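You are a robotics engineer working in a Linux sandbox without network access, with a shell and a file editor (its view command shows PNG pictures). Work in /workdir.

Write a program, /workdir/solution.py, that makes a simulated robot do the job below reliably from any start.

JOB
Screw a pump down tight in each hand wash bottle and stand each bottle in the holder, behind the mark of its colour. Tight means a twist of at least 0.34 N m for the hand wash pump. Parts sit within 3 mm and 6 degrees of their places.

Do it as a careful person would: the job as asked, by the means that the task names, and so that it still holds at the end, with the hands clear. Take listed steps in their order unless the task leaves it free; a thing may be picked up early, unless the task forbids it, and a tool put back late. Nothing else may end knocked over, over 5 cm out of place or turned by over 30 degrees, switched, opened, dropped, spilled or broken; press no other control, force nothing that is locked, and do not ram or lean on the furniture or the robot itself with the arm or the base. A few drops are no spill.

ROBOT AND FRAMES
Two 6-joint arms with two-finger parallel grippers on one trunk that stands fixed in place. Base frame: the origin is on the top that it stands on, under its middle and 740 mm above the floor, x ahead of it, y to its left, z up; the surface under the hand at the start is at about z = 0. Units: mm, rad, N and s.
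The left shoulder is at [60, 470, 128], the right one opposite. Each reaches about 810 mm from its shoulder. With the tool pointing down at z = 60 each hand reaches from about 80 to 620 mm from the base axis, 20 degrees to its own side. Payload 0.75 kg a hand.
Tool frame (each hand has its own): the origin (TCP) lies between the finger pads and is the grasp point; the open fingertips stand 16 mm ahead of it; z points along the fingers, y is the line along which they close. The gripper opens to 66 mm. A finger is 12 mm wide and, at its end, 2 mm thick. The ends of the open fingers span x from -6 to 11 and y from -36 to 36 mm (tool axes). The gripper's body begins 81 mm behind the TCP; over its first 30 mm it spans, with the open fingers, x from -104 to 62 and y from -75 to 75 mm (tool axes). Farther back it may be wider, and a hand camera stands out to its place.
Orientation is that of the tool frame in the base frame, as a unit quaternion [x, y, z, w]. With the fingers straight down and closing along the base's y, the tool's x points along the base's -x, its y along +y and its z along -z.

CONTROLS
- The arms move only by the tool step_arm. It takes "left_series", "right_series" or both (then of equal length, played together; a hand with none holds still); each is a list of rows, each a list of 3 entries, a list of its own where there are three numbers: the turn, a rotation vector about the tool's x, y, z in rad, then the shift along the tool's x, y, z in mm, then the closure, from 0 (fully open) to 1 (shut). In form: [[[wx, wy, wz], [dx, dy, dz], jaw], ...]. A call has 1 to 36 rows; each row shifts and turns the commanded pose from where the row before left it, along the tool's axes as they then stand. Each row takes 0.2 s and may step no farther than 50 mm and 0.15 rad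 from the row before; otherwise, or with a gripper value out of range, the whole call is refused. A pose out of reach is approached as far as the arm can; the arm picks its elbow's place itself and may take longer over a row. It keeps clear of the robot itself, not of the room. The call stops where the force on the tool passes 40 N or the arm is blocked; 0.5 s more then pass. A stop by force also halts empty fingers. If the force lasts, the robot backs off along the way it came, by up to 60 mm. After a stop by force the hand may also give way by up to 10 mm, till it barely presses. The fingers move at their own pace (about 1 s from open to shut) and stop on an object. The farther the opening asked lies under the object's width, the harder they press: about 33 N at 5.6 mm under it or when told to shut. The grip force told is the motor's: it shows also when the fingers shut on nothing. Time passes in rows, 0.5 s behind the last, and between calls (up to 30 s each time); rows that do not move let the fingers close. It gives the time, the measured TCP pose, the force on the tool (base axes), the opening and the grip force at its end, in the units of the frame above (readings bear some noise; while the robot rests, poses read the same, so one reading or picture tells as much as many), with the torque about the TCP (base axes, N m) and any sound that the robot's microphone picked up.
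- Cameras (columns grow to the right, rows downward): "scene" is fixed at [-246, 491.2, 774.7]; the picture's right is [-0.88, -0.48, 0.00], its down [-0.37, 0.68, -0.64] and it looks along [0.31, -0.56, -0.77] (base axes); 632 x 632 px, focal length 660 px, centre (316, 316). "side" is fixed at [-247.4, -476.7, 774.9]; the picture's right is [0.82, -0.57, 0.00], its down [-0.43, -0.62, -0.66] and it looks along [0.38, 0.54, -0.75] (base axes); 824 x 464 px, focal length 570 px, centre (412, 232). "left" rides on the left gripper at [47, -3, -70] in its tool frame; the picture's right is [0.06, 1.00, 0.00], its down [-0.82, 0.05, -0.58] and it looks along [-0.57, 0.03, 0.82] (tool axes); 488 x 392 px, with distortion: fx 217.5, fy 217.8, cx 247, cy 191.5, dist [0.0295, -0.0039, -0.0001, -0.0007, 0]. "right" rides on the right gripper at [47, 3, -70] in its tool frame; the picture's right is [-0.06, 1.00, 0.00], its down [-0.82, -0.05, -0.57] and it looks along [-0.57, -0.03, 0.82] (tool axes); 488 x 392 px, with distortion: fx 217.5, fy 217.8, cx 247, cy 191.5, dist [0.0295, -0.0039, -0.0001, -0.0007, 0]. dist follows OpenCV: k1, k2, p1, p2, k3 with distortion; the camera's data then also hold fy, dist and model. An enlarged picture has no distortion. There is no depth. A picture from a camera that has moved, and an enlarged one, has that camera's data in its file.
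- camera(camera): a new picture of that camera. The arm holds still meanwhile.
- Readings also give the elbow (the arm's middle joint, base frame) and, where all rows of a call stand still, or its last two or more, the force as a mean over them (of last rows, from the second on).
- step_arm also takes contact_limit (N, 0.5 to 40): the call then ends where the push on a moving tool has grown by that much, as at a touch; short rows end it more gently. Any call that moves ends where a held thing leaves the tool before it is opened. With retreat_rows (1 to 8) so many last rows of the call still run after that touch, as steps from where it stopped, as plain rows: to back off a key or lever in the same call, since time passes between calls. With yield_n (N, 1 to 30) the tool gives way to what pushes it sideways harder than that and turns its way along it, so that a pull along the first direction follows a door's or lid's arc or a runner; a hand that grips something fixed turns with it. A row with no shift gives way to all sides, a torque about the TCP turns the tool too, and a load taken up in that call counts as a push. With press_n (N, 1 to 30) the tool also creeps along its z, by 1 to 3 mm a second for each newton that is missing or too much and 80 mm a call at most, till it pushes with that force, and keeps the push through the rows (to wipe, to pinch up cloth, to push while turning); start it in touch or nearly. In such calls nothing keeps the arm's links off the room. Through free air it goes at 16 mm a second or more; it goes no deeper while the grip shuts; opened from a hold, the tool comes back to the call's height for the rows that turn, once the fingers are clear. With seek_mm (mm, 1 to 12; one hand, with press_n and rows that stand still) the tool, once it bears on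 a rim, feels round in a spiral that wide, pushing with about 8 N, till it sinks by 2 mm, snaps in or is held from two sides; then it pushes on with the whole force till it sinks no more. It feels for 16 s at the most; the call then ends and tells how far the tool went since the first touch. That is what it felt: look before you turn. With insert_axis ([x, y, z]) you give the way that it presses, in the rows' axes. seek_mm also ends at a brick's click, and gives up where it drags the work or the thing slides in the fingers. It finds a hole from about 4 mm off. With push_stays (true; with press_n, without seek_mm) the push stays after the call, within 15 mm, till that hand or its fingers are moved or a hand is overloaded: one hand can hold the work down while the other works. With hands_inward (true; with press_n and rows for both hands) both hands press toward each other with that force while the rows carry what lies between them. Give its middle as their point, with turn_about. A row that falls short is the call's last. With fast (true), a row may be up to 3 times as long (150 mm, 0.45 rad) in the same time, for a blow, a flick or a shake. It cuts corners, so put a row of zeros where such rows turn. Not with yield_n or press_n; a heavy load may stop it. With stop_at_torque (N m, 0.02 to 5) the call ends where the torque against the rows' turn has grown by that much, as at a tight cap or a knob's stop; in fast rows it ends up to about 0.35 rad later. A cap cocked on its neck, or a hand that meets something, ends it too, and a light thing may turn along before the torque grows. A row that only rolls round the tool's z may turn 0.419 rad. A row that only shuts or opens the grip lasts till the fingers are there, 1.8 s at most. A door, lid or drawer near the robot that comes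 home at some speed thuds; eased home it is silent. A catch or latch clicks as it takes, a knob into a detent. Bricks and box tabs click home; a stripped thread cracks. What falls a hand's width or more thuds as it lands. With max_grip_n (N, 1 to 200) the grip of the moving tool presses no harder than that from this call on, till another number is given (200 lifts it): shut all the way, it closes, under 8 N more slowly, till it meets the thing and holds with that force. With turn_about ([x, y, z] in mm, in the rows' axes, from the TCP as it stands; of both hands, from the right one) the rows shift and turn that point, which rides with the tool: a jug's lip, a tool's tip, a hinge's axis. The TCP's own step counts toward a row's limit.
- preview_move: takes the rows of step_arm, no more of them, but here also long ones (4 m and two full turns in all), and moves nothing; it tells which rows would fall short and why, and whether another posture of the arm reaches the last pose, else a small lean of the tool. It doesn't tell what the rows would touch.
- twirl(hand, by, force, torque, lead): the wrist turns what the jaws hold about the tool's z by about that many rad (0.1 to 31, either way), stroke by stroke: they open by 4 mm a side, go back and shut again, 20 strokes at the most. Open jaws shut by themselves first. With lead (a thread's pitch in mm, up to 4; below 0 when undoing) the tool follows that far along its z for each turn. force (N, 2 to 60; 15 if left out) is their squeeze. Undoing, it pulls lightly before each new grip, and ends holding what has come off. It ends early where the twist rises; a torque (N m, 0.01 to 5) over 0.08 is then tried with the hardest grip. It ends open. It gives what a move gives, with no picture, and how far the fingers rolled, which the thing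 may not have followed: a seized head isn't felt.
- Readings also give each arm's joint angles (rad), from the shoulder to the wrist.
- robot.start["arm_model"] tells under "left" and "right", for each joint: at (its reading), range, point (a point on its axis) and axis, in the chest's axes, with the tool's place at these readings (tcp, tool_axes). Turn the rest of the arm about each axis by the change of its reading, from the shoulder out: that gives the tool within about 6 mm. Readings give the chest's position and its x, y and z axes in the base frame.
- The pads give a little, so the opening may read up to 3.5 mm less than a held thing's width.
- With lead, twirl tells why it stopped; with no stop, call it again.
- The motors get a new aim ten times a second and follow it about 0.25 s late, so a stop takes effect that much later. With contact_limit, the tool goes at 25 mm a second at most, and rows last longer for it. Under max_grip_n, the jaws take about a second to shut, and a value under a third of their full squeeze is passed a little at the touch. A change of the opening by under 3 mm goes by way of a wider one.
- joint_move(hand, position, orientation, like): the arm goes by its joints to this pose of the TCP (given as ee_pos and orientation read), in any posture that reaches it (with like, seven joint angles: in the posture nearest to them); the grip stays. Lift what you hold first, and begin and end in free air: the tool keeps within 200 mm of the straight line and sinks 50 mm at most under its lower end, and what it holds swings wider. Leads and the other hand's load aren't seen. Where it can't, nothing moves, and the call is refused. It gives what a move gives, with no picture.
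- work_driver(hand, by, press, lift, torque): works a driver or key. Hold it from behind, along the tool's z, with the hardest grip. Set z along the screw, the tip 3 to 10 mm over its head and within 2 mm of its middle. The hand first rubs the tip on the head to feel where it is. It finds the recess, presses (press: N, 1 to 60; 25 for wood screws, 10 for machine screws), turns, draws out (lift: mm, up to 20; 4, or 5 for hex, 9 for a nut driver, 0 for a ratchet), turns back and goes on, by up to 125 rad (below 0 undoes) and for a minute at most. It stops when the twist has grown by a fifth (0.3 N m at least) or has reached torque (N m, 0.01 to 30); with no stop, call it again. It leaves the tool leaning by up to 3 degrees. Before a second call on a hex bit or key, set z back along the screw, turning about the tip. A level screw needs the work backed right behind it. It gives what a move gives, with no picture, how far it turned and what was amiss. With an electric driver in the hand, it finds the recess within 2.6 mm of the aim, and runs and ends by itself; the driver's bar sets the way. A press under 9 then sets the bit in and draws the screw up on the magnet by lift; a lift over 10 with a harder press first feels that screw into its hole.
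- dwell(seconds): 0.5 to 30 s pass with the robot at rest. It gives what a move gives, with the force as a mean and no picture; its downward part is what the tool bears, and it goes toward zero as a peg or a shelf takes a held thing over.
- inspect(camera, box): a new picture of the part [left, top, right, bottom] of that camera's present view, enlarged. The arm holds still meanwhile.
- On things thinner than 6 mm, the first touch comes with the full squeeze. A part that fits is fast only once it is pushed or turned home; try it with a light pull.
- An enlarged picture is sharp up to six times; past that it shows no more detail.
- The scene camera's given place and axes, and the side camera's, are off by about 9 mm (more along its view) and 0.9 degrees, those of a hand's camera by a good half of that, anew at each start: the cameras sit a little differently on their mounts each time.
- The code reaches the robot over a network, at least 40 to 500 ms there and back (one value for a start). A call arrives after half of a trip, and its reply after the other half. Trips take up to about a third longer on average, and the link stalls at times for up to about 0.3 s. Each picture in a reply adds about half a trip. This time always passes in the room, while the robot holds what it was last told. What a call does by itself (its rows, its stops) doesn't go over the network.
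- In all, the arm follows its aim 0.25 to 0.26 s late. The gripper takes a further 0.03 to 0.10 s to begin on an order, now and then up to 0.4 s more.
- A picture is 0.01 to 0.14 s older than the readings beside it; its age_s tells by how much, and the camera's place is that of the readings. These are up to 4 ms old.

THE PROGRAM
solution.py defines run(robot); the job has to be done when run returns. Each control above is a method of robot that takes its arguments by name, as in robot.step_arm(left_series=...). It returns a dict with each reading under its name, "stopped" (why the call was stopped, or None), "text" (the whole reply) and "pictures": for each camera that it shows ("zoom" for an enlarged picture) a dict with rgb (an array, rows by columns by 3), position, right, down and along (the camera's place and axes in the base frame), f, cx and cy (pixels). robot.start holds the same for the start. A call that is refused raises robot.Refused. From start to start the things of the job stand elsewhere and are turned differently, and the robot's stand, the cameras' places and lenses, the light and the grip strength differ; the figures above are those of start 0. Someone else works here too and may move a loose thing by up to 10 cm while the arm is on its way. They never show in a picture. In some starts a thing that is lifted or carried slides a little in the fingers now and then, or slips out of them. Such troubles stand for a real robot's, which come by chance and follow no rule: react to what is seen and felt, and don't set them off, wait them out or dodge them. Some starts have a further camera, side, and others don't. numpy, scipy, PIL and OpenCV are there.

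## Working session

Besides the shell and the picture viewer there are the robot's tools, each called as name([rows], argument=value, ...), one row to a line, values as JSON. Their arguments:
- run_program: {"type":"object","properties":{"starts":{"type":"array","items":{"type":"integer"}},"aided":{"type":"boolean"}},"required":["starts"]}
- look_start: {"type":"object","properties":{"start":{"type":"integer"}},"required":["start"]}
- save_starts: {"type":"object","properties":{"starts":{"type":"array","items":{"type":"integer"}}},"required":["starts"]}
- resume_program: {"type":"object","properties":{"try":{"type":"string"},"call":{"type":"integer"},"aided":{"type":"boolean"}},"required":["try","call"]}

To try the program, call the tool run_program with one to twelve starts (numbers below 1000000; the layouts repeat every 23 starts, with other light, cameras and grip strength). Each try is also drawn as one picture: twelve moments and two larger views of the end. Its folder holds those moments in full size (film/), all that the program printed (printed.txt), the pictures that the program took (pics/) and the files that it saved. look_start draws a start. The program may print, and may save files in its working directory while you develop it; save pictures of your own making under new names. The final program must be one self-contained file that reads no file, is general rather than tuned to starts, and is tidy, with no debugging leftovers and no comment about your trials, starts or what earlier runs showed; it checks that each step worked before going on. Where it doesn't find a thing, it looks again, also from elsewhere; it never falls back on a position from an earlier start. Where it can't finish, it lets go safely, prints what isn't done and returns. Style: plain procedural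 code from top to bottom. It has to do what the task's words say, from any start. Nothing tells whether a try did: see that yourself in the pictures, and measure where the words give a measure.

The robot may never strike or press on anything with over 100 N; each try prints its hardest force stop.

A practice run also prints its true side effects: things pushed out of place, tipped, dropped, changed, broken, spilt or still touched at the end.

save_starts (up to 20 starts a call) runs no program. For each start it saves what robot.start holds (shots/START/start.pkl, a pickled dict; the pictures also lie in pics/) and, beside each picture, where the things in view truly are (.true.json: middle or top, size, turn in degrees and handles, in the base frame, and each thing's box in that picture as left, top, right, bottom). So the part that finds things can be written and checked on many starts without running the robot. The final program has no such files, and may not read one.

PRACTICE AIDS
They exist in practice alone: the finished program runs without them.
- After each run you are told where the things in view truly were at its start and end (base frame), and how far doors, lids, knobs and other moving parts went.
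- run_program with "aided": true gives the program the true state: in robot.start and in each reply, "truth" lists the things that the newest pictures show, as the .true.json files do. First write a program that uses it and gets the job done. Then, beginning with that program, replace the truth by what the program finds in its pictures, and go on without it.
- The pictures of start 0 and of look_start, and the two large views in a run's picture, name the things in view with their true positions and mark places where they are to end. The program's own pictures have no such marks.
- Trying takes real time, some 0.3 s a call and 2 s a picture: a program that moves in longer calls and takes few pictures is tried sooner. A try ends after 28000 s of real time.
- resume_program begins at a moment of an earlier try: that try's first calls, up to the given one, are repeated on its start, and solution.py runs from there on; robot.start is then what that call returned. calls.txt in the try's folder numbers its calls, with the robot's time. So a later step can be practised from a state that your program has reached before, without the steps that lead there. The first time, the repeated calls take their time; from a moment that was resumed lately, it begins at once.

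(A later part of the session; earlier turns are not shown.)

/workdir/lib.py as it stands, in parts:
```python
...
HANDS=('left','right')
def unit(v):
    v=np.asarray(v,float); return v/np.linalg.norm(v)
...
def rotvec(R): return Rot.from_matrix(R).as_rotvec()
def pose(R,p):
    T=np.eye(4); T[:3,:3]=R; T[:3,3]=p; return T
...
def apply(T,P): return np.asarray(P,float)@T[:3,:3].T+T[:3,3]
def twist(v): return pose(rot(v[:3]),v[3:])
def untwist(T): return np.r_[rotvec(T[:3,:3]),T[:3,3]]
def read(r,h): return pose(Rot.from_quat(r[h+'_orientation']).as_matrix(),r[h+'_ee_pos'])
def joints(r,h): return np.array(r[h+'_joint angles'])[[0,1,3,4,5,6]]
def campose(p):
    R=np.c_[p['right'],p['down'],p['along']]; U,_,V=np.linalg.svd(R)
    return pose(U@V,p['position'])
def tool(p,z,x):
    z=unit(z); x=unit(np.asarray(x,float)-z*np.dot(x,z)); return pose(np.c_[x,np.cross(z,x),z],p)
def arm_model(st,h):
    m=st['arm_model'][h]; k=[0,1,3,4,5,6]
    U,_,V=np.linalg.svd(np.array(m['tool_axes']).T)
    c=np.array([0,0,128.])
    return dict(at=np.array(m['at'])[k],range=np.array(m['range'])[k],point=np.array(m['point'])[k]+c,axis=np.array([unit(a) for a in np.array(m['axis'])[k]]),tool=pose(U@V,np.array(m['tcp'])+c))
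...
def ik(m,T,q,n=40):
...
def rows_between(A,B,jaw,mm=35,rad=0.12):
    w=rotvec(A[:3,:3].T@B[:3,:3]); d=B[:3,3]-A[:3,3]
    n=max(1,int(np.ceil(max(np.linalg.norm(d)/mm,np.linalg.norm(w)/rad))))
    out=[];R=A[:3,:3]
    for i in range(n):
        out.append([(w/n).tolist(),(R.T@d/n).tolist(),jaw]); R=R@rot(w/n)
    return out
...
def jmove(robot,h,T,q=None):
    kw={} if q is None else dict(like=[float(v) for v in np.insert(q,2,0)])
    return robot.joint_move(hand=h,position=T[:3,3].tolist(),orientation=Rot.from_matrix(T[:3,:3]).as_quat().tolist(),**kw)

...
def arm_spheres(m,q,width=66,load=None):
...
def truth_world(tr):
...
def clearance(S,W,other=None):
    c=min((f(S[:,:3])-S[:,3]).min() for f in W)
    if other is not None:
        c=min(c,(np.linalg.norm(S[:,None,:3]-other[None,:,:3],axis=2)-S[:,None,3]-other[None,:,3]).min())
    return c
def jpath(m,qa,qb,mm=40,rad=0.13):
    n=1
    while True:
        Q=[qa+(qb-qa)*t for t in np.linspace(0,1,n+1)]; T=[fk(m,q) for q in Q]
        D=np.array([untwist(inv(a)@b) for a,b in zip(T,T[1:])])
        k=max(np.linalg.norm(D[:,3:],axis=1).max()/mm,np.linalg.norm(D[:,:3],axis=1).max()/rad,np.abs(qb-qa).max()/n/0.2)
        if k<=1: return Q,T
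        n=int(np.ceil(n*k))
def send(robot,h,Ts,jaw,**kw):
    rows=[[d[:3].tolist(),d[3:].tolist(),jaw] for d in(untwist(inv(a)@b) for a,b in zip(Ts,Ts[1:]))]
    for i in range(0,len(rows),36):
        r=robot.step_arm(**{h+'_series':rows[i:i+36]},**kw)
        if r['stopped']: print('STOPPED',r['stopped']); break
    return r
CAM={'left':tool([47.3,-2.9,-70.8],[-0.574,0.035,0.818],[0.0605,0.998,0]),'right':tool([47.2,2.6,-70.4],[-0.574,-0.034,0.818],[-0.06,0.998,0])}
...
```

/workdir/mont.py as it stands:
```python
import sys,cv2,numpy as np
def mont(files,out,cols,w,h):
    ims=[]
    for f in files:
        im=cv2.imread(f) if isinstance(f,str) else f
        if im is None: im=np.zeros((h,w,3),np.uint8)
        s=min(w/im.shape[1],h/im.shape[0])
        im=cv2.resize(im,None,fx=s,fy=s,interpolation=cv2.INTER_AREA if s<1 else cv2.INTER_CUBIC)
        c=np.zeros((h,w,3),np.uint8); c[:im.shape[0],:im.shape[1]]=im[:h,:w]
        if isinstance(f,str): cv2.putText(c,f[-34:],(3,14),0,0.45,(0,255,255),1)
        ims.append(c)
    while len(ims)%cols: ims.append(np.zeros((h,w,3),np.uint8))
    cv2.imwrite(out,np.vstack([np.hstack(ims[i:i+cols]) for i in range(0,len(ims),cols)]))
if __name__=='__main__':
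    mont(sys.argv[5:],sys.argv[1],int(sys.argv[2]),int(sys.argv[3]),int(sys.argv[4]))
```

View /workdir/v/a.png

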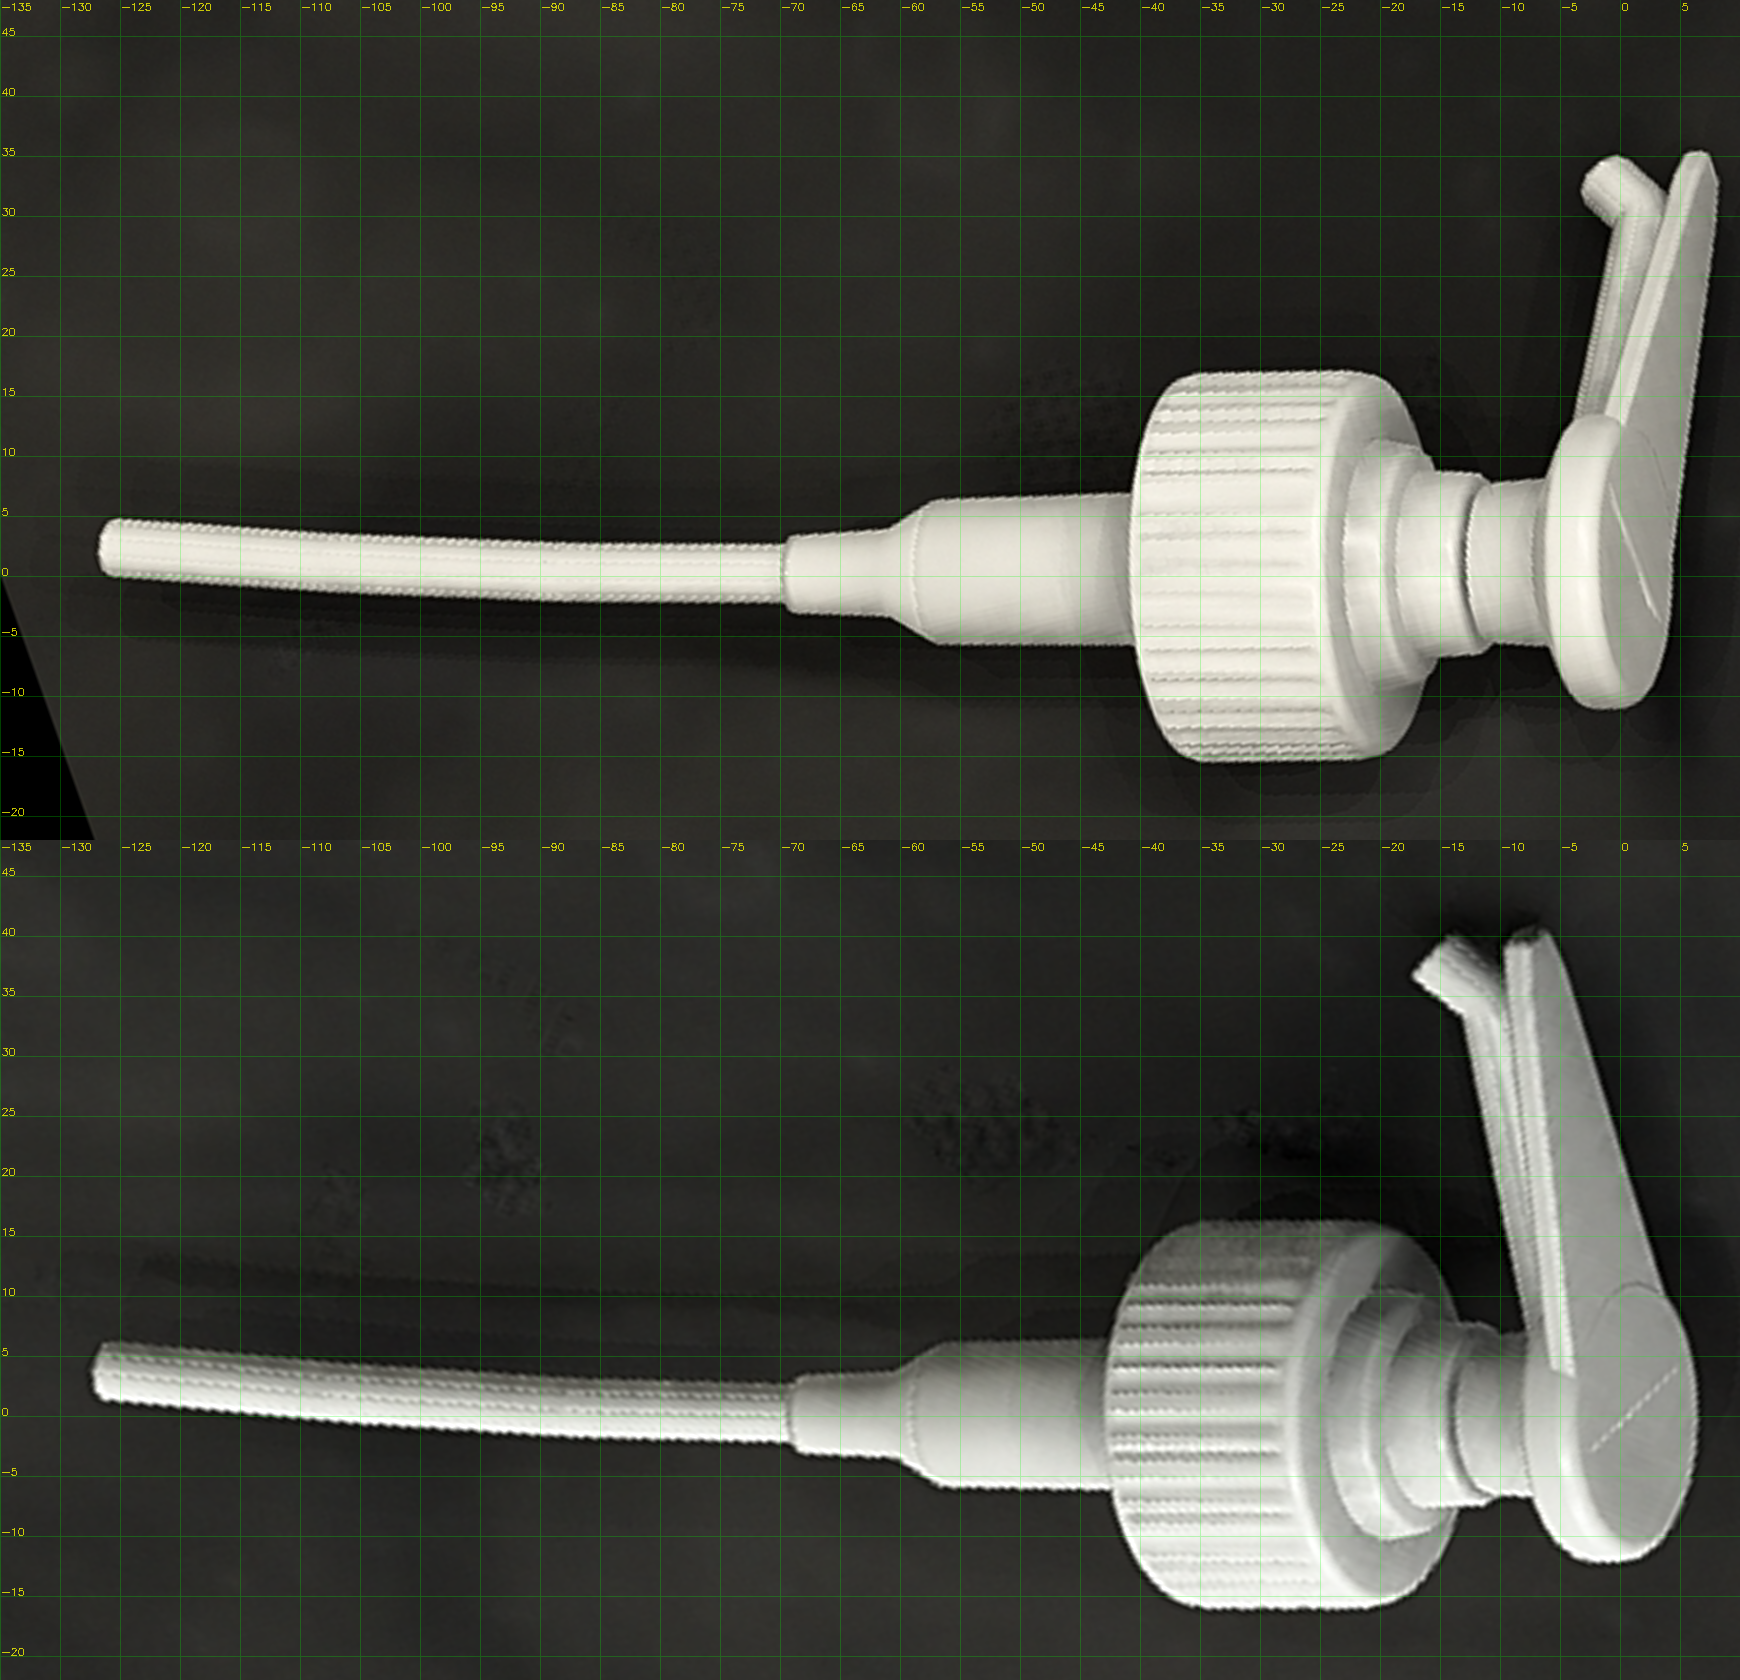

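View /workdir/v/b.png

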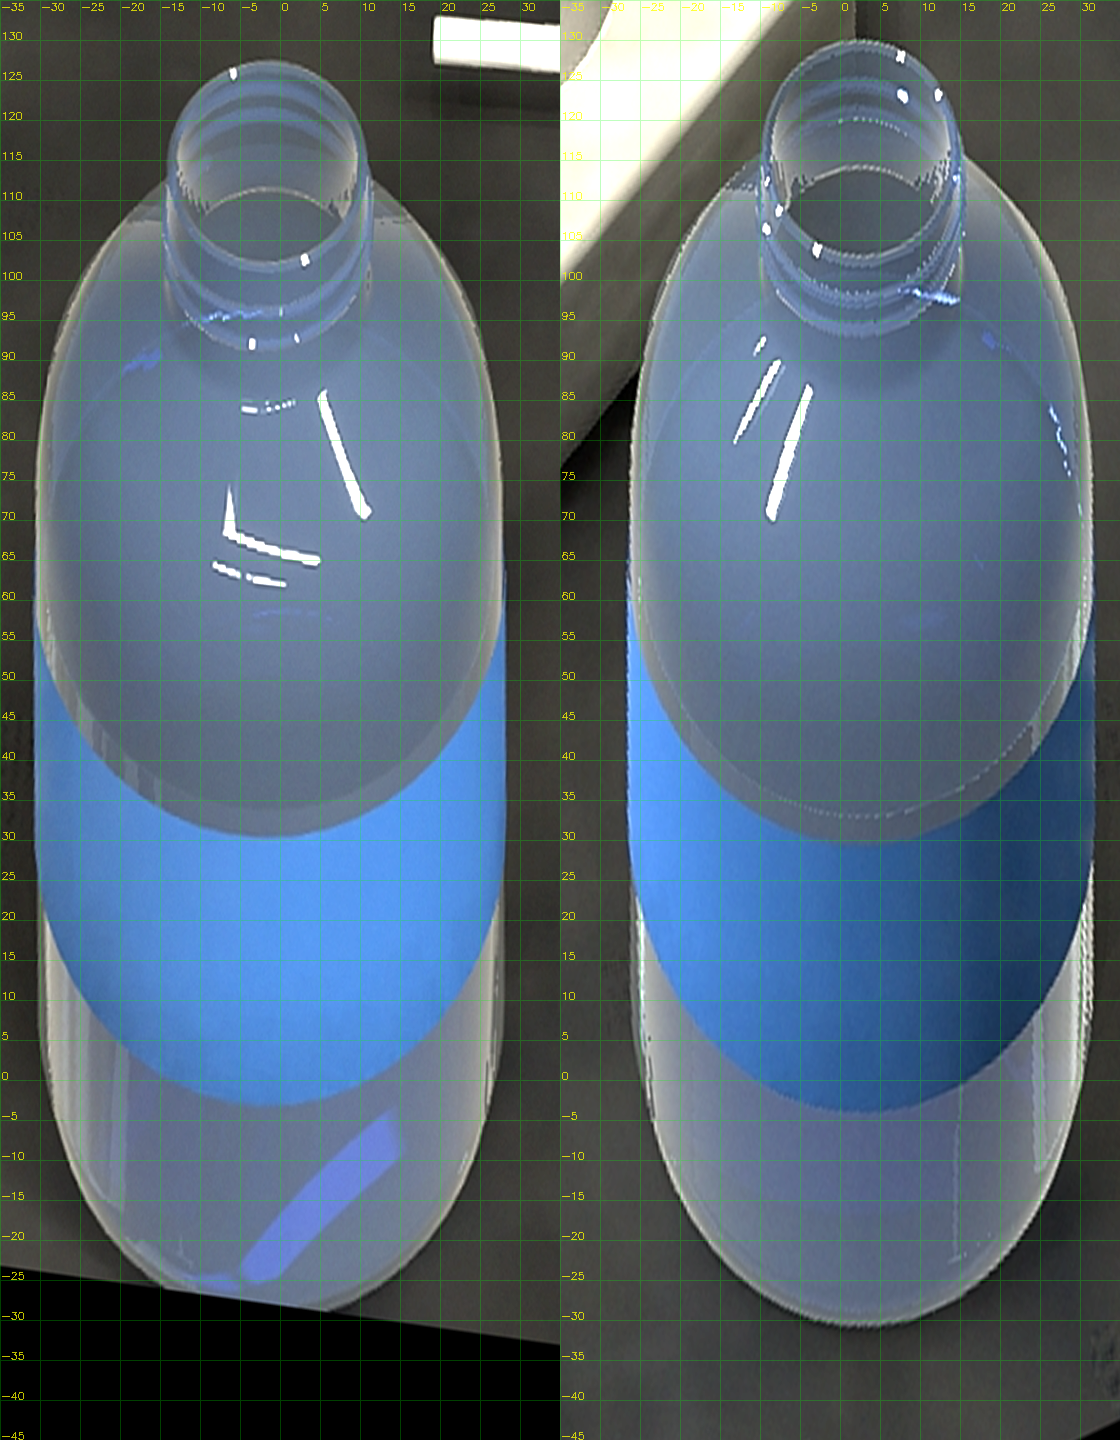

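```bash
cd /workdir; cat > vis.py <<'E'
from lib import *
def ring(r,z,n=48,c=(0,0)):
    a=np.arange(n)*2*np.pi/n
    return np.c_[c[0]+r*np.cos(a),c[1]+r*np.sin(a),np.full(n,float(z))]
def rect(cx,cy,hx,hy,z): return np.array([[cx-hx,cy-hy,z],[cx+hx,cy-hy,z],[cx+hx,cy+hy,z],[cx-hx,cy+hy,z]],float)
def channels(p):
    if 'ch' not in p:
        a=cv2.GaussianBlur(p['rgb'].astype(np.float32),(0,0),0.7)
        r,g,b=a[...,0],a[...,1],a[...,2]
        p['ch']=dict(light=a.mean(2),white=a.min(2),colour=b-0.5*(r+g)+0.5*np.abs(r-g))
    return p['ch']
def pix(p,Pc):
    z=np.maximum(Pc[:,2],1.0); x=Pc[:,0]/z;y=Pc[:,1]/z
    if 'dist' in p:
        k1,k2,p1,p2,k3=p['dist']; r=np.minimum(x*x+y*y,4); g=1+k1*r+k2*r*r
        x,y=x*g+2*p1*x*y+p2*(r+2*x*x),y*g+p1*(r+2*y*y)+2*p2*x*y
    return np.c_[p['cx']+p['f']*x,p['cy']+p.get('fy',p['f'])*y]
def outline(p,T,P,step):
    """points, outward image normals along the outline of convex point set"""
    uv=pix(p,apply(T,P)); k=cv2.convexHull(uv.astype(np.float32),returnPoints=False,clockwise=False).ravel()
    a,b=k,np.roll(k,-1); L=np.linalg.norm(uv[b]-uv[a],axis=1); c=np.r_[0,np.cumsum(L)]
    n=int(np.clip(c[-1]/step,6,150)); s=(np.arange(n)+.5)*c[-1]/n; i=np.searchsorted(c,s)-1; t=((s-c[i])/L[i])[:,None]
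    X=P[a[i]]*(1-t)+P[b[i]]*t
    d=(uv[b[i]]-uv[a[i]])/L[i][:,None]
    return X,np.c_[d[:,1],-d[:,0]],uv[k]
def sample(im,uv):
    return cv2.remap(im,uv[...,0].astype(np.float32),uv[...,1].astype(np.float32),cv2.INTER_LINEAR,borderMode=cv2.BORDER_REPLICATE)
def find_edges(p,uv,n,ch,reach,sign=1):
    s=np.arange(-reach-1,reach+1.01,0.5)
    prof=sample(channels(p)[ch],uv[:,None]+n[:,None]*s[None,:,None])*sign
    g=prof[:,:-2]-prof[:,2:]; s=s[1:-1]
    k=np.argmax(g[:,1:-1]*np.exp(-0.5*(s[1:-1]/reach)**2),1)+1; i=np.arange(len(k))
    a,b,c=g[i,k-1],g[i,k],g[i,k+1]
    off=s[k]+0.5*np.clip(0.5*(a-c)/np.minimum(a-2*b+c,-1e-6),-1,1)
    return off,b
HOLDER=[(np.r_[rect(0,0,95,50,0),rect(0,0,95,50,27),rect(0,0,94,49,28)],'light',1)]
for sx in(-1,1):
    HOLDER.append((rect(47.5*sx,-36,20,5.5,28.2),'colour',1))
    HOLDER.append((ring(30.4,26.5,48,(47.5*sx,6.7)),'light',-1))
def fit1(p,T,model,reaches=(16,10,6,3,2,2),mask=None):
    Hh,Ww=p['rgb'].shape[:2]
    for reach in reaches:
        Xs,Ns,Us,Ws=[],[],[],[]
        for P,ch,sg in model:
            X,n,_=outline(p,T,P,4); uv=pix(p,apply(T,X))
            ok=(uv[:,0]>3)&(uv[:,1]>3)&(uv[:,0]<Ww-4)&(uv[:,1]<Hh-4)
            if mask is not None: ok&=sample(mask,uv[None])[0]==0
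            if not ok.any(): continue
            X,n,uv=X[ok],n[ok],uv[ok]
            off,g=find_edges(p,uv,n,ch,reach,sg)
            Xs.append(X);Ns.append(n);Us.append(uv+n*off[:,None]);Ws.append(np.clip((g-2)/8,0,1)*(1 if sg>0 else 0.4))
        if not Xs: return T,None,None
        X,n,U,w=map(np.concatenate,(Xs,Ns,Us,Ws))
        for it in range(4):
            f=lambda v:((pix(p,apply(T@twist(v),X))-U)*n).sum(1)
            r=f(np.zeros(6)); J=np.array([(f(e*h)-r)/h for e,h in zip(np.eye(6),[1e-4]*3+[1e-2]*3)]).T
            ww=w/(1+(r/(reach*0.25))**2)
            A=J.T@(J*ww[:,None])
            T=T@twist(-np.linalg.solve(A+np.diag([1e4]*3+[.3]*3)*reach/8,J.T@(ww*r)))
    return T,A,(U,r,ww)
def draw(p,T,model,im=None,col=(0,255,0),k=1):
    if im is None: im=cv2.resize(p['rgb'][...,::-1].copy(),None,fx=k,fy=k,interpolation=cv2.INTER_CUBIC)
    for m in model:
        X,n,h=outline(p,T,m[0],6)
        for u in pix(p,apply(T,X)): cv2.circle(im,tuple((np.clip((u+.5)*k-.5,-1e4,1e4)*16).astype(int).tolist()),12,col,-1,cv2.LINE_AA,4)
    return im
E
cat > solution.py <<'E'
import sys; sys.path.insert(0,'/workdir')
from lib import *
def run(robot):
    s=robot.start; tr={i:t for i,t in enumerate(s['truth'])}; W=truth_world(tr.values())
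    H=[t for t in tr.values() if 'holder' in t['name']][0]
    rng=np.random.default_rng(1)
    data=[]
    park={h:tool([300,sg*470,300],[0,0,-1],[-1,0,0]) for h,sg in zip(HANDS,(1,-1))}
    for h in HANDS:
        m=arm_model(s,h); T=read(s,h); T2=T.copy(); T2[:3,3]=[T[0,3]-30,T[1,3],300]
        robot.step_arm(**{h+'_series':rows_between(T,T2,0)+rows_between(T2,park[h],0)})
        r=jmove(robot,h,park[h])
    for h in HANDS:
        m=arm_model(s,h); q0,ok=ik(m,park[h],joints(r,h)); q=q0
        n=0
        while n<30:
            tilt=rng.uniform(0,1.4); az=rng.uniform(0,6.3)
            z=np.array([np.sin(tilt)*np.cos(az),np.sin(tilt)*np.sin(az),-np.cos(tilt)])
            T=tool([0,0,0],z,rng.normal(size=3)); C=T@CAM[h]
            d=C[:3,:3]@unit([rng.uniform(-.2,.2),rng.uniform(-.5,-0.3),1])
            if d[2]>-0.5: continue
            T[:3,3]=np.array(H['centre'])-d*rng.uniform(170,300)-C[:3,3]
            q1,ok=ik(m,T,q0)
            if not ok or q1[4]<0.3 or (np.minimum(q1-m['range'][:,0],m['range'][:,1]-q1)<0.1).any(): continue
            if abs(q1[3])<0.5 and rng.random()<0.7: continue
            Q,Ts=jpath(m,q,q1)
            if min(clearance(arm_spheres(m,x),W) for x in Q)<30 or min(clearance(arm_spheres(m,x),W) for x in jpath(m,q1,q0)[0])<30: continue
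            r=send(robot,h,Ts+[Ts[-1]]*2,0); qp=q; q=q1; n+=1
            rr=robot.camera(camera=h); p=rr['pictures'][h]
            for t in rr['truth']:
                if 'holder' in t['name']: H=t
            data.append(dict(h=h,r={k:v for k,v in r.items() if k!='pictures'},p=p,q=q,qp=qp,H=H))
        r=send(robot,h,jpath(m,q,q0)[1],0)
    pickle.dump((s,data),open('cal.pkl','wb'))
E
```

```text
(no output)
```

run_program(starts=[10,17,1,8], aided=true)

```text
start 10: the program ran to its end; ended at 339 s after 127 calls; force stops 0; side effects: none; picture: runs/009_start10/film.png
truly, at the start (base frame, mm): bottle holder middle [185.0, 23.0, 14.0], turned -82.0 degrees; hand wash bottle middle [170.0, -152.0, 56.0], turned 174.0 degrees; hand wash bottle middle [15.0, 145.0, 56.0], turned -94.0 degrees; hand wash pump middle [130.0, 207.0, 11.0], turned -89.0 degrees; hand wash pump middle [144.0, -302.0, 11.0], turned -48.0 degrees; hand wash leaflet middle [381.0, 108.0, 133.0], turned -87.0 degrees
truly, at the end (base frame, mm): bottle holder middle [185.0, 23.0, 14.0], turned -82.0 degrees; hand wash bottle middle [170.0, -152.0, 56.0], turned 174.0 degrees; hand wash bottle middle [15.0, 145.0, 56.0], turned -94.0 degrees; hand wash pump middle [130.0, 207.0, 11.0], turned -89.0 degrees; hand wash pump middle [144.0, -302.0, 11.0], turned -48.0 degrees; hand wash leaflet middle [381.0, 108.0, 133.0], turned -87.0 degrees

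start 17: the program ran to its end; ended at 313 s after 129 calls; force stops 0; side effects: none; picture: runs/009_start17/film.png
truly, at the start (base frame, mm): bottle holder middle [213.0, 28.0, 14.0], turned -81.0 degrees; hand wash bottle middle [34.0, -206.0, 56.0], turned 93.0 degrees; hand wash bottle middle [92.0, 151.0, 56.0], turned -130.0 degrees; hand wash pump middle [227.0, 336.0, 11.0], turned -100.0 degrees; hand wash pump middle [306.0, -244.0, 11.0], turned -87.0 degrees; hand wash leaflet middle [473.0, 41.0, 133.0], turned -94.0 degrees
truly, at the end (base frame, mm): bottle holder middle [213.0, 28.0, 14.0], turned -81.0 degrees; hand wash bottle middle [34.0, -206.0, 56.0], turned 93.0 degrees; hand wash bottle middle [92.0, 151.0, 56.0], turned -130.0 degrees; hand wash pump middle [227.0, 336.0, 11.0], turned -100.0 degrees; hand wash pump middle [306.0, -244.0, 11.0], turned -87.0 degrees

start 1: the program ran to its end; ended at 317 s after 129 calls; force stops 0; side effects: none; picture: runs/009_start1/film.png
truly, at the start (base frame, mm): bottle holder middle [229.0, 90.0, 14.0], turned 94.0 degrees; hand wash bottle middle [184.0, -84.0, 56.0], turned -143.0 degrees; hand wash bottle middle [28.0, 134.0, 56.0], turned -76.0 degrees; hand wash pump middle [106.0, 286.0, 11.0], turned -76.0 degrees; hand wash pump middle [175.0, -297.0, 11.0], turned -93.0 degrees; hand wash leaflet middle [456.0, 79.0, 133.0], turned -98.0 degrees
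truly, at the end (base frame, mm): bottle holder middle [229.0, 90.0, 14.0], turned 94.0 degrees; hand wash bottle middle [184.0, -84.0, 56.0], turned -143.0 degrees; hand wash bottle middle [28.0, 134.0, 56.0], turned -76.0 degrees; hand wash pump middle [106.0, 286.0, 11.0], turned -76.0 degrees; hand wash pump middle [175.0, -297.0, 11.0], turned -93.0 degrees

start 8: the program ran to its end; ended at 326 s after 127 calls; force stops 0; side effects: none; picture: runs/009_start8/film.png
truly, at the start (base frame, mm): bottle holder middle [184.0, -58.0, 14.0], turned -87.0 degrees; hand wash bottle middle [65.0, -139.0, 56.0], turned -70.0 degrees; hand wash bottle middle [105.0, 128.0, 56.0], turned -34.0 degrees; hand wash pump middle [166.0, 248.0, 11.0], turned -105.0 degrees; hand wash pump middle [126.0, -275.0, 11.0], turned -90.0 degrees; hand wash leaflet middle [386.0, -48.0, 133.0], turned -100.0 degrees
truly, at the end (base frame, mm): bottle holder middle [184.0, -58.0, 14.0], turned -87.0 degrees; hand wash bottle middle [65.0, -139.0, 56.0], turned -70.0 degrees; hand wash bottle middle [105.0, 128.0, 56.0], turned -34.0 degrees; hand wash pump middle [166.0, 248.0, 11.0], turned -105.0 degrees; hand wash pump middle [126.0, -275.0, 11.0], turned -90.0 degrees
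```

```bash
cd /workdir; cat > t.py <<'E'
from vis import *
from mont import mont
import sys
def finger_mask(p):
    m=np.zeros(p['rgb'].shape[:2],np.uint8)
    cv2.fillPoly(m,[np.array([[0,175],[175,125],[195,175],[90,392],[0,392]]),np.array([[488,175],[305,120],[295,175],[390,392],[488,392]])],255)
    return m
for st in(10,17,1,8):
    s,data=pickle.load(open(f'runs/009_start{st}/cal.pkl','rb'))
    ims=[];out=[]
    for d in data:
        p=d['p']; H=pose(rot([0,0,np.radians(d['H']['yaw'])]),np.r_[d['H']['centre'][:2],0])
        best=None
        for a in [(0,0),(.04,0),(-.04,0),(0,.04),(0,-.04)]:
            T,A,x=fit1(p,twist([a[0],a[1],0,0,0,0])@inv(campose(p))@H,HOLDER,mask=finger_mask(p))
            if x is not None and (best is None or x[2].sum()>best[2][2].sum()): best=T,A,x
        T,A,x=best
        C=H@inv(T); sd=np.sqrt(np.diag(np.linalg.inv(A)))*0.3
        e=np.r_[np.degrees(rotvec(C[:3,:3]@campose(p)[:3,:3].T)),C[:3,3]-p['position']]
        rms=np.sqrt((x[2]*x[1]**2).sum()/x[2].sum())
        if st==10: print(d['h'],d['q'],e,round(rms,2),int(x[2].sum()))
        ims.append(draw(p,T,HOLDER)); out.append(dict(h=d['h'],q=joints(d['r'],d['h']),qc=d['q'],qp=d['qp'],T=T,A=A,H=H,rms=rms,n=x[2].sum(),C0=campose(p),read=read(d['r'],d['h'])))
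    pickle.dump((s['arm_model'],out),open(f'pnp{st}.pkl','wb'))
    if st==10: mont(ims[::4],'v/a.png',4,488,392)
E
python3 t.py
```

```text
left [1.24 0.59 0.69 0.12 2.01 1.61] [ 1.57 -1.24 -0.38 -0.28 -4.93 -3.79] 0.35 139
left [ 1.66 -0.26  2.07 -0.62  1.02  0.48] [ 0.93 -1.08 -1.41  7.42  5.52 -0.12] 0.26 111
left [ 1.31  0.47  1.19 -0.06  1.5   1.83] [ 1.41 -1.44 -1.03 -0.99 -2.73 -4.81] 0.39 125
left [ 0.6  -0.24  2.38  1.16  0.94 -2.84] [ 1.9  -0.76 -2.11  4.94  3.15 -4.75] 0.23 130
left [ 1.29  0.34  1.46 -0.02  1.27  0.67] [ 0.9   0.96 -1.5   6.6   5.47 -0.77] 0.38 117
left [ 1.3   0.4   1.   -0.06  1.72 -0.98] [ 2.06 -1.83 -0.62  4.57 -0.44  0.74] 0.3 146
left [1.26 0.53 0.97 0.04 1.72 1.46] [ 1.43 -1.56 -0.68 -1.93 -1.77 -4.13] 0.41 138
left [ 1.52  0.59  1.03 -0.37  1.62  1.55] [ 1.33 -2.1  -1.05 -3.04 -0.9  -6.05] 0.28 166
left [ 0.92 -0.34  2.23  0.73  0.77  2.73] [ 3.66 -0.86 -2.24  8.8  -7.26  6.85] 0.34 120
left [1.29 0.41 1.18 0.1  1.57 0.07] [ 1.17 -0.31 -1.14  7.15  5.05 -2.53] 0.35 134
left [1.23 0.19 1.5  0.09 1.32 1.88] [ 1.6  -0.23 -1.12  3.77 -3.24 -3.18] 0.39 120
left [ 1.42  0.4   1.28 -0.06  1.48  2.72] [ 1.27 -0.97 -1.2   3.9  -5.17 -2.9 ] 0.24 167
left [1.26 0.48 1.07 0.04 1.62 1.97] [ 1.71 -0.69 -0.81  2.8  -5.11 -5.  ] 0.37 123
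left [ 1.33  0.17  1.43 -0.04  1.55 -1.16] [ 1.5   4.42 -1.09 33.29  1.59 -6.65] 0.25 118
left [ 0.85 -0.04  1.94  0.65  1.16  0.06] [ 2.23 -1.26 -1.63 -2.32  4.18 -1.32] 0.32 113
left [ 1.49 -0.25  1.98 -0.28  1.07  0.76] [ 1.   -0.93 -1.43  5.16  6.33 -1.7 ] 0.21 135
left [ 0.99 -0.04  1.83  0.5   1.14  2.75] [ 3.07 -1.73 -1.51  2.88 -9.38 -0.97] 0.4 101
left [ 1.41  0.34  1.46 -0.23  1.39  1.05] [ 1.93 -0.41 -1.34  2.06  0.79 -1.43] 0.3 151
left [ 1.16 -0.15  2.3   0.69  0.39  0.35] [ 1.74 -1.4  -2.01 -4.56  5.18 -4.38] 0.34 137
left [ 1.22  0.74  0.51  0.02  2.03 -0.45] [ 2.07  0.03 -0.41  9.37 -0.16 -1.3 ] 0.33 119
left [1.2  0.15 1.83 0.31 0.9  2.51] [ 2.11 -1.37 -1.63  0.97 -5.03 -3.95] 0.34 125
left [ 1.41  0.31  1.22 -0.15  1.6  -1.  ] [ 2.1   0.43 -0.84 15.99 -1.61 -0.08] 0.29 141
left [ 0.87 -0.12  2.06  0.65  0.83 -1.4 ] [ 2.06 -1.33 -1.87  3.78  6.16 -4.  ] 0.27 149
left [ 1.3   0.32  1.19  0.02  1.65 -1.39] [ 1.33  0.4  -0.9  17.02  1.42 -2.44] 0.31 131
left [ 1.36  0.65  0.88 -0.01  1.77  1.22] [ 0.84 -0.49 -0.95  1.19  1.3  -2.02] 0.29 159
left [1.05 0.03 2.11 0.66 0.7  2.86] [ 2.37  0.02 -2.12  6.14 -4.73 -4.22] 0.37 110
left [ 1.24  0.49  0.97 -0.03  1.78 -0.53] [ 2.01 -0.69 -0.72  7.63  1.13 -0.22] 0.3 144
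left [ 1.42  0.29  1.23 -0.05  1.66 -0.95] [ 1.71  0.1  -0.86 14.93  0.13  0.9 ] 0.28 131
left [ 1.41  0.64  0.73 -0.11  1.84  1.46] [ 0.62 -0.56 -0.79  1.66  1.08 -1.71] 0.27 170
left [1.12 0.09 1.67 0.33 1.12 1.09] [ 2.02 -1.13 -1.25 -1.3  -0.68 -3.41] 0.4 126
right [ 1.1  -0.11  2.02  0.58  0.72  1.46] [-1.56  0.06  1.72 10.46 -1.49 -3.65] 0.36 128
right [ 1.42  0.25  1.57 -0.21  1.05 -1.35] [-0.92  0.45  1.64  5.35 -3.05 -3.36] 0.32 129
right [ 1.42  0.31  1.23 -0.05  1.54  1.12] [-2.06  0.75  1.13 15.58  4.29  1.28] 0.25 152
right [ 1.64  0.06  1.92 -0.61  0.99  1.07] [-1.54  0.78  1.16 11.47 -2.76  8.7 ] 0.32 112
right [ 1.21  0.6   0.92  0.06  1.67 -0.31] [ 0.24  1.15  1.38  8.55 -2.32 -4.93] 0.37 104
right [ 1.33  0.75  0.82  0.01  1.73 -0.51] [-0.85  1.66  1.47  7.99  1.09 -2.93] 0.44 109
right [ 1.05  0.17  1.82  0.53  0.91 -0.69] [-0.66  0.31  2.05  4.89  0.37 -1.19] 0.42 99
right [ 0.88  0.12  1.7   0.53  1.21 -0.61] [-0.4  -0.34  1.67  2.97 -0.16 -1.91] 0.33 87
right [0.96 0.21 1.54 0.5  1.14 2.13] [-2.55 -3.06  1.89 -1.61 -0.59  5.82] 0.4 95
right [ 1.5   0.34  1.38 -0.27  1.39  1.44] [-1.82  0.83  1.24 14.42  0.75  2.89] 0.36 162
right [ 1.35  0.43  1.31 -0.09  1.39 -1.73] [-0.13  0.44  1.54  3.45 -7.41 -3.81] 0.35 119
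right [ 1.31  0.62  0.77  0.01  1.91 -1.26] [-1.31  1.94  1.12  9.12 -0.44 -4.23] 0.28 134
right [ 1.36  0.54  0.97 -0.01  1.69  2.21] [-1.3   0.77  1.35 13.27 -4.56 -1.5 ] 0.34 112
right [1.21 0.58 0.81 0.26 1.71 1.13] [-1.11  2.31  1.28 21.7   0.89 -3.87] 0.36 129
right [ 1.32  0.25  1.31 -0.01  1.43  0.75] [-1.86  0.83  1.35 15.28  3.98  0.19] 0.31 148
right [ 1.43  0.42  1.23 -0.14  1.38 -1.28] [-1.55  1.8   1.48  9.72 -0.53 -2.7 ] 0.39 126
right [ 1.29  0.03  1.93 -0.04  0.61  2.08] [-2.27  5.16  1.53 27.44 -1.03  3.22] 0.29 112
right [ 1.61  0.04  1.94 -0.73  0.78  2.8 ] [-1.58  0.32  0.96 14.1  -3.21  4.63] 0.3 107
right [ 1.61  0.84  0.7  -0.52  1.92  0.66] [-1.39  1.25  0.93 10.3   2.61  5.27] 0.28 131
right [0.69 0.07 1.95 0.95 1.09 2.25] [-2.71  0.5   3.22 21.45 -7.88 10.6 ] 0.36 100
right [ 1.33  0.45  1.16 -0.02  1.54 -1.59] [-0.06  0.65  1.41  4.05 -6.96 -3.44] 0.34 120
right [ 1.56  0.29  1.6  -0.55  1.05  2.63] [-1.59  0.36  1.14 13.12 -3.92  2.17] 0.28 91
right [ 1.56  0.44  1.35 -0.4   1.31  2.86] [-1.93  6.99  1.56 27.67 -3.88 17.43] 0.33 92
right [ 1.42  0.73  0.76 -0.11  1.67  1.32] [-0.9   0.73  1.24 13.01 -1.77 -0.28] 0.29 167
right [1.27 0.35 1.33 0.13 1.41 2.01] [-1.13  2.9   1.76 20.59 -4.84 -0.77] 0.37 110
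right [ 1.42  0.01  1.83 -0.1   0.99 -0.71] [-1.55  4.5   1.78 20.92 -6.26  4.92] 0.33 110
right [ 1.3   0.48  1.27 -0.02  1.39  0.54] [-1.28  3.45  1.63 17.95  1.14  1.13] 0.38 122
right [ 1.41  0.21  1.75 -0.21  0.79  0.45] [-1.01  0.17  1.78  9.13  0.42  0.58] 0.29 127
right [ 1.38  0.32  1.52 -0.09  1.05 -0.35] [-1.16  0.13  1.78  6.37  1.37 -1.06] 0.39 111
right [ 1.25  0.42  1.1   0.04  1.56 -1.71] [-0.79  0.94  1.23  6.14 -4.61 -3.85] 0.31 129
```

View /workdir/v/a.png

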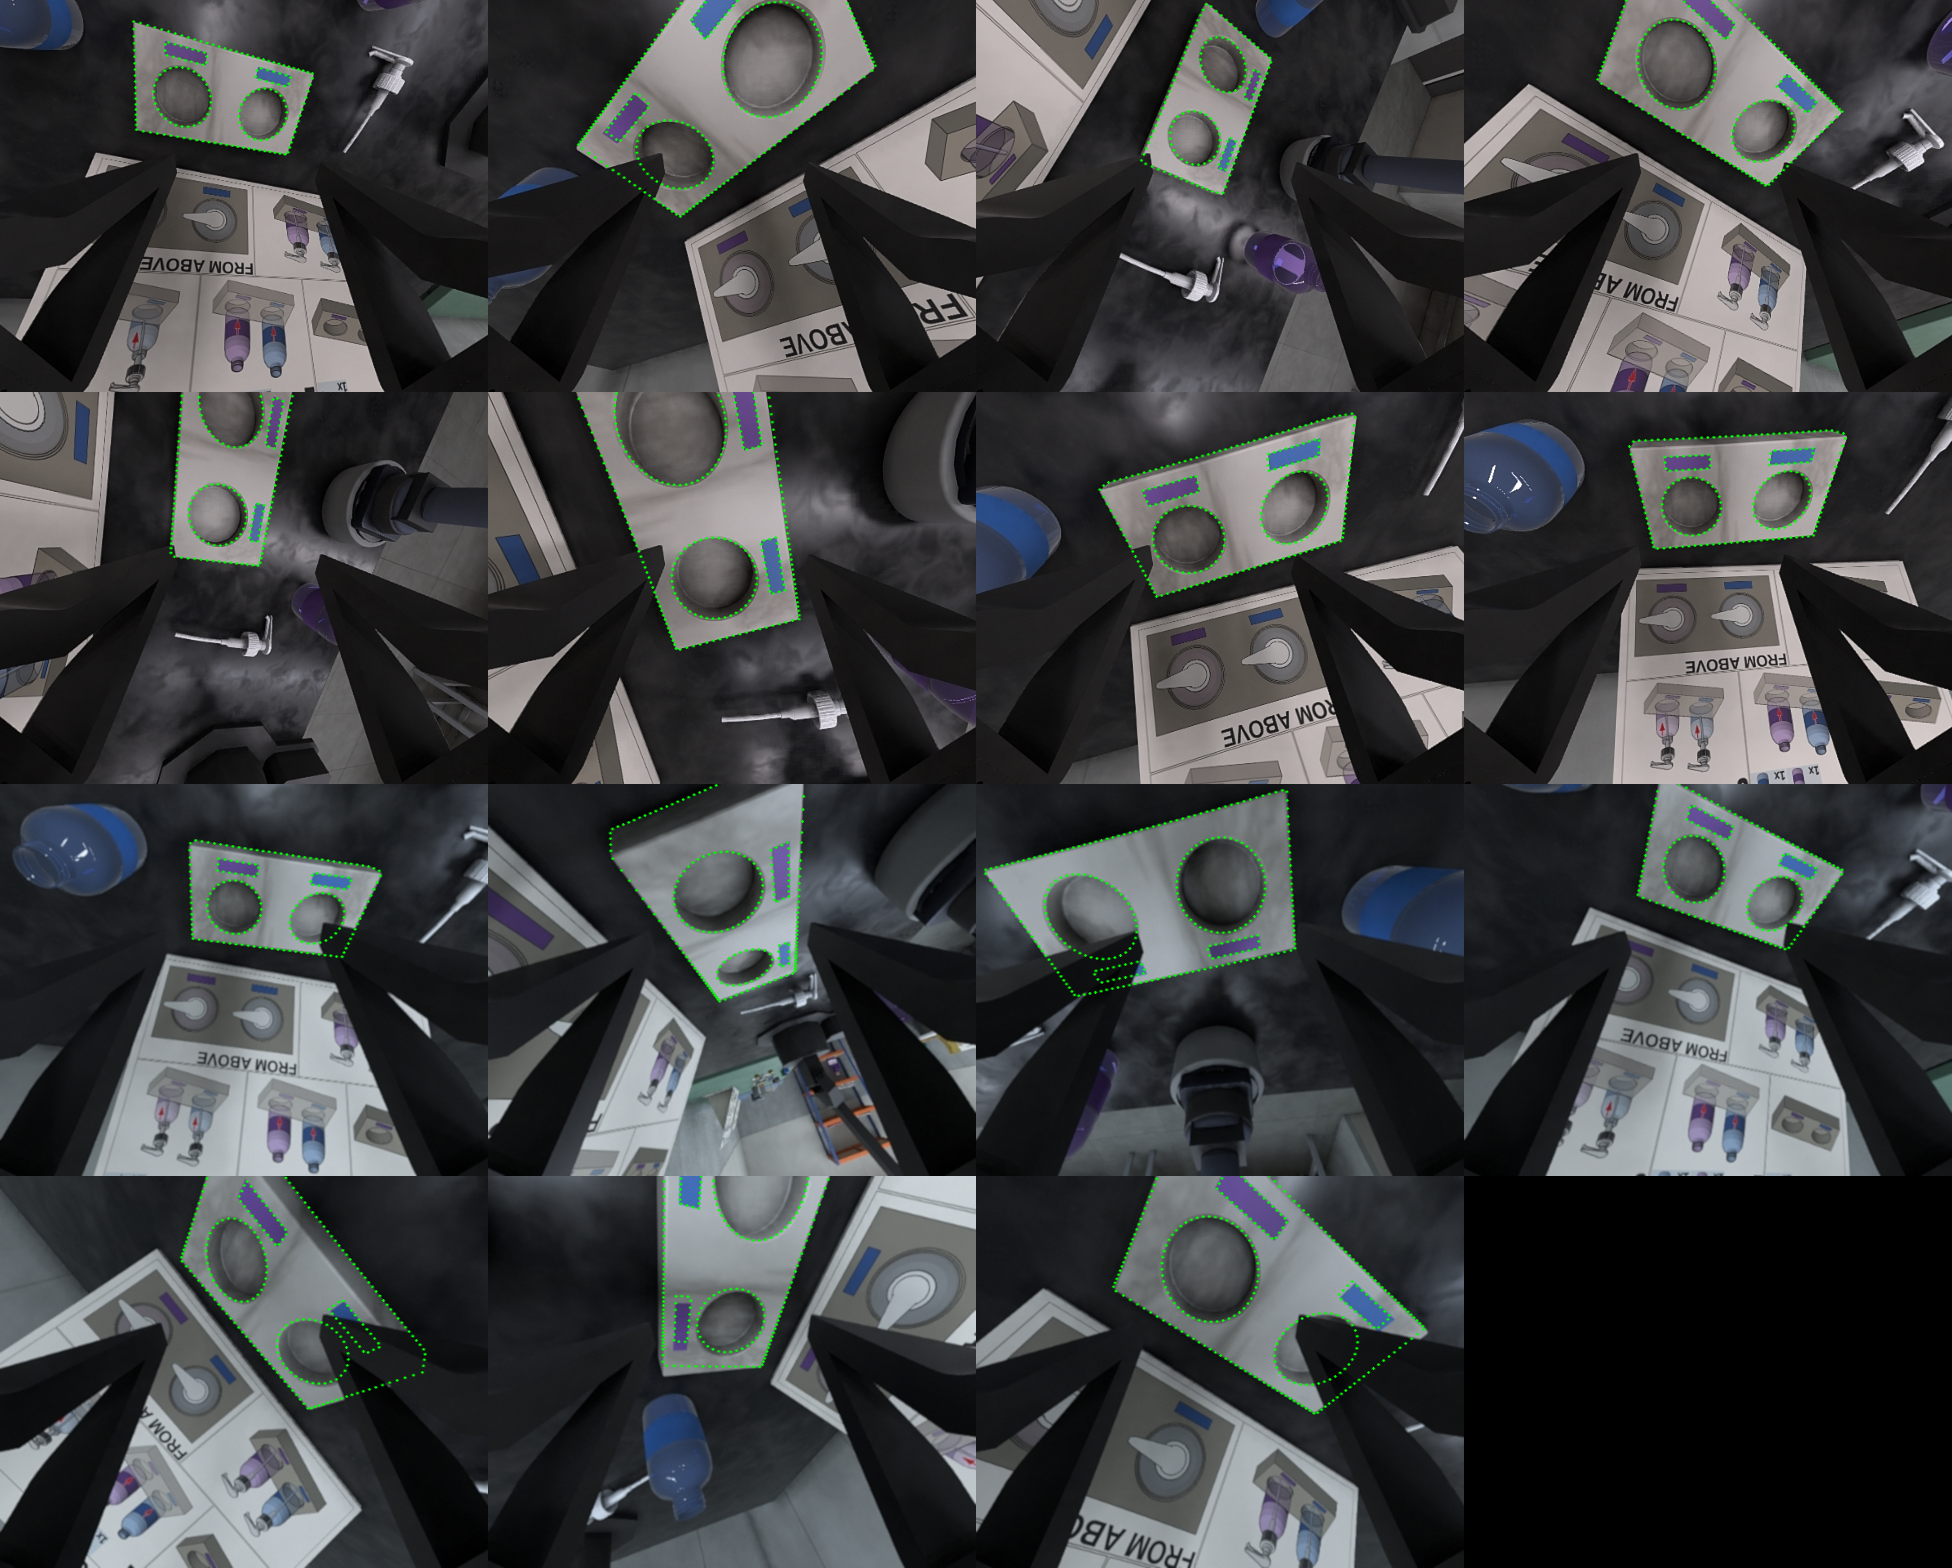

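```bash
cd /workdir; sed -i "s/^HOLDER=.*/HOLDER=[(rect(0,0,94.7,49.7,27.5),'light',1)]/" vis.py; sed -i 's/if st==10: print/if st==0: print/' t.py; cp t.py pnp.py; python3 pnp.py
cat > em.py <<'E'
from vis import *
from scipy.optimize import least_squares
def grav(m,q):
    T,P,A=fk(m,q,True); g=np.array([0,0,-9.81e-3])
    M=[(1,0.79,P[1]+0.7*(P[2]-P[1])),(2,0.6,P[2]+0.35*(P[4]-P[2])),(3,0.32,P[2]+0.83*(P[4]-P[2])),(4,0.085,apply(T,[0,0,-150])),(5,0.7,apply(T,[-10,0,-105]))]
    return np.array([sum(mm*np.cross(r-P[i],g)@A[i] for k,mm,r in M if k>=i) for i in range(6)])
def run(feat,verbose=True):
  tot=[]
  for st in(10,17,1,8):
    am,out=pickle.load(open(f'pnp{st}.pkl','rb'))
    for h in HANDS:
        m=arm_model({'arm_model':am},h); D=[d for d in out if d['h']==h]
        for d in D:
            d['tau']=grav(m,d['q']); d['L']=np.linalg.cholesky(np.linalg.inv(np.linalg.inv(d['A'])*0.5**2+np.diag([.001]*3+[.3]*3)**2)).T
        def pred(v,d):
            q=d['q']+v[6:12]
            if 'c' in feat: q=q+v[15:21]*d['tau']
            if 'b' in feat: q=q+v[21:27]*np.sign(d['qc']-d['qp'])
            if 's' in feat: q=q+v[27:33]*np.tanh(d['tau']/0.05)
            if 'g' in feat: q=q+v[33:39]*(d['q']-[1.2,0.3,1.3,0,1.4,0])
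            return fk(m,q)@CAM[h]@twist(v[:6])
        def Hh(v,d): return d['H']@twist([0,0,v[12],v[13],v[14],0])
        def err(v,d): return untwist(inv(d['T'])@inv(pred(v,d))@Hh(v,d))
        sig=np.r_[[.02]*3,[8]*3,[.05]*6,.005,.4,.4,[.05]*24]
        def f(v): return np.r_[np.concatenate([d['L']@err(v,d) for d in D]),v/sig]
        sol=least_squares(f,np.zeros(39),loss='cauchy',f_scale=2,x_scale=sig)
        v=sol.x; E=np.array([err(v,d) for d in D])*[57,57,57,1,1,1]
        tot.append(sol.cost)
        if verbose:
            print(st,h,'cost %.0f'%sol.cost,'med',np.median(np.abs(E),0),'mount',v[:6]*[57,57,57,1,1,1],'off',v[6:12]*1e3)
            for k,nm in enumerate('cbsg'):
                if nm in feat: print('      ',nm,v[15+6*k:21+6*k]*1e3)
  print(feat,np.round(tot))
if __name__=='__main__':
    run('',False);run('c');run('cb',False);run('cs',False);run('cg',False);run('cbsg')
E
time python3 em.py
```

```text
Still running in the background as job /tmp/bash_jobs.1000/f4e4e93bda37 (pid 1828).
```

```bash
cat /tmp/bash_jobs.1000/f4e4e93bda37/stdout /tmp/bash_jobs.1000/f4e4e93bda37/stderr; top -bn1 | head -12
```

```text
top - 23:51:38 up  1:02,  0 users,  load average: 1.00, 0.96, 0.65
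Tasks: 82 total, 2 running, 80 sleep, 0 d-sleep, 0 stopped, 0 zombie
%Cpu(s): 52.4 us,  2.4 sy,  0.0 ni, 42.9 id,  0.0 wa,  0.0 hi,  2.4 si,  0.0 st 
MiB Mem :   3984.8 total,   3761.2 free,    290.0 used,    113.9 buff/cache     
MiB Swap:      0.0 total,      0.0 free,      0.0 used.   3694.8 avail Mem 

  PID USER      PR  NI    VIRT    RES    SHR S  %CPU  %MEM     TIME+ COMMAND
 1837 agent     20   0  527456  98396  54036 R  97.5   2.4   8:12.43 python3.13
  442 root      20   0   24276  18672   5612 S   4.9   0.5   0:50.29 python3.13
    1 root      10 -10   67160  12896  10088 S   0.0   0.3   0:21.69 process_a+
    2 root      20   0       0      0      0 S   0.0   0.0   0:00.00 kthreadd
    3 root      20   0       0      0      0 S   0.0   0.0   0:00.00 pool_work+
```

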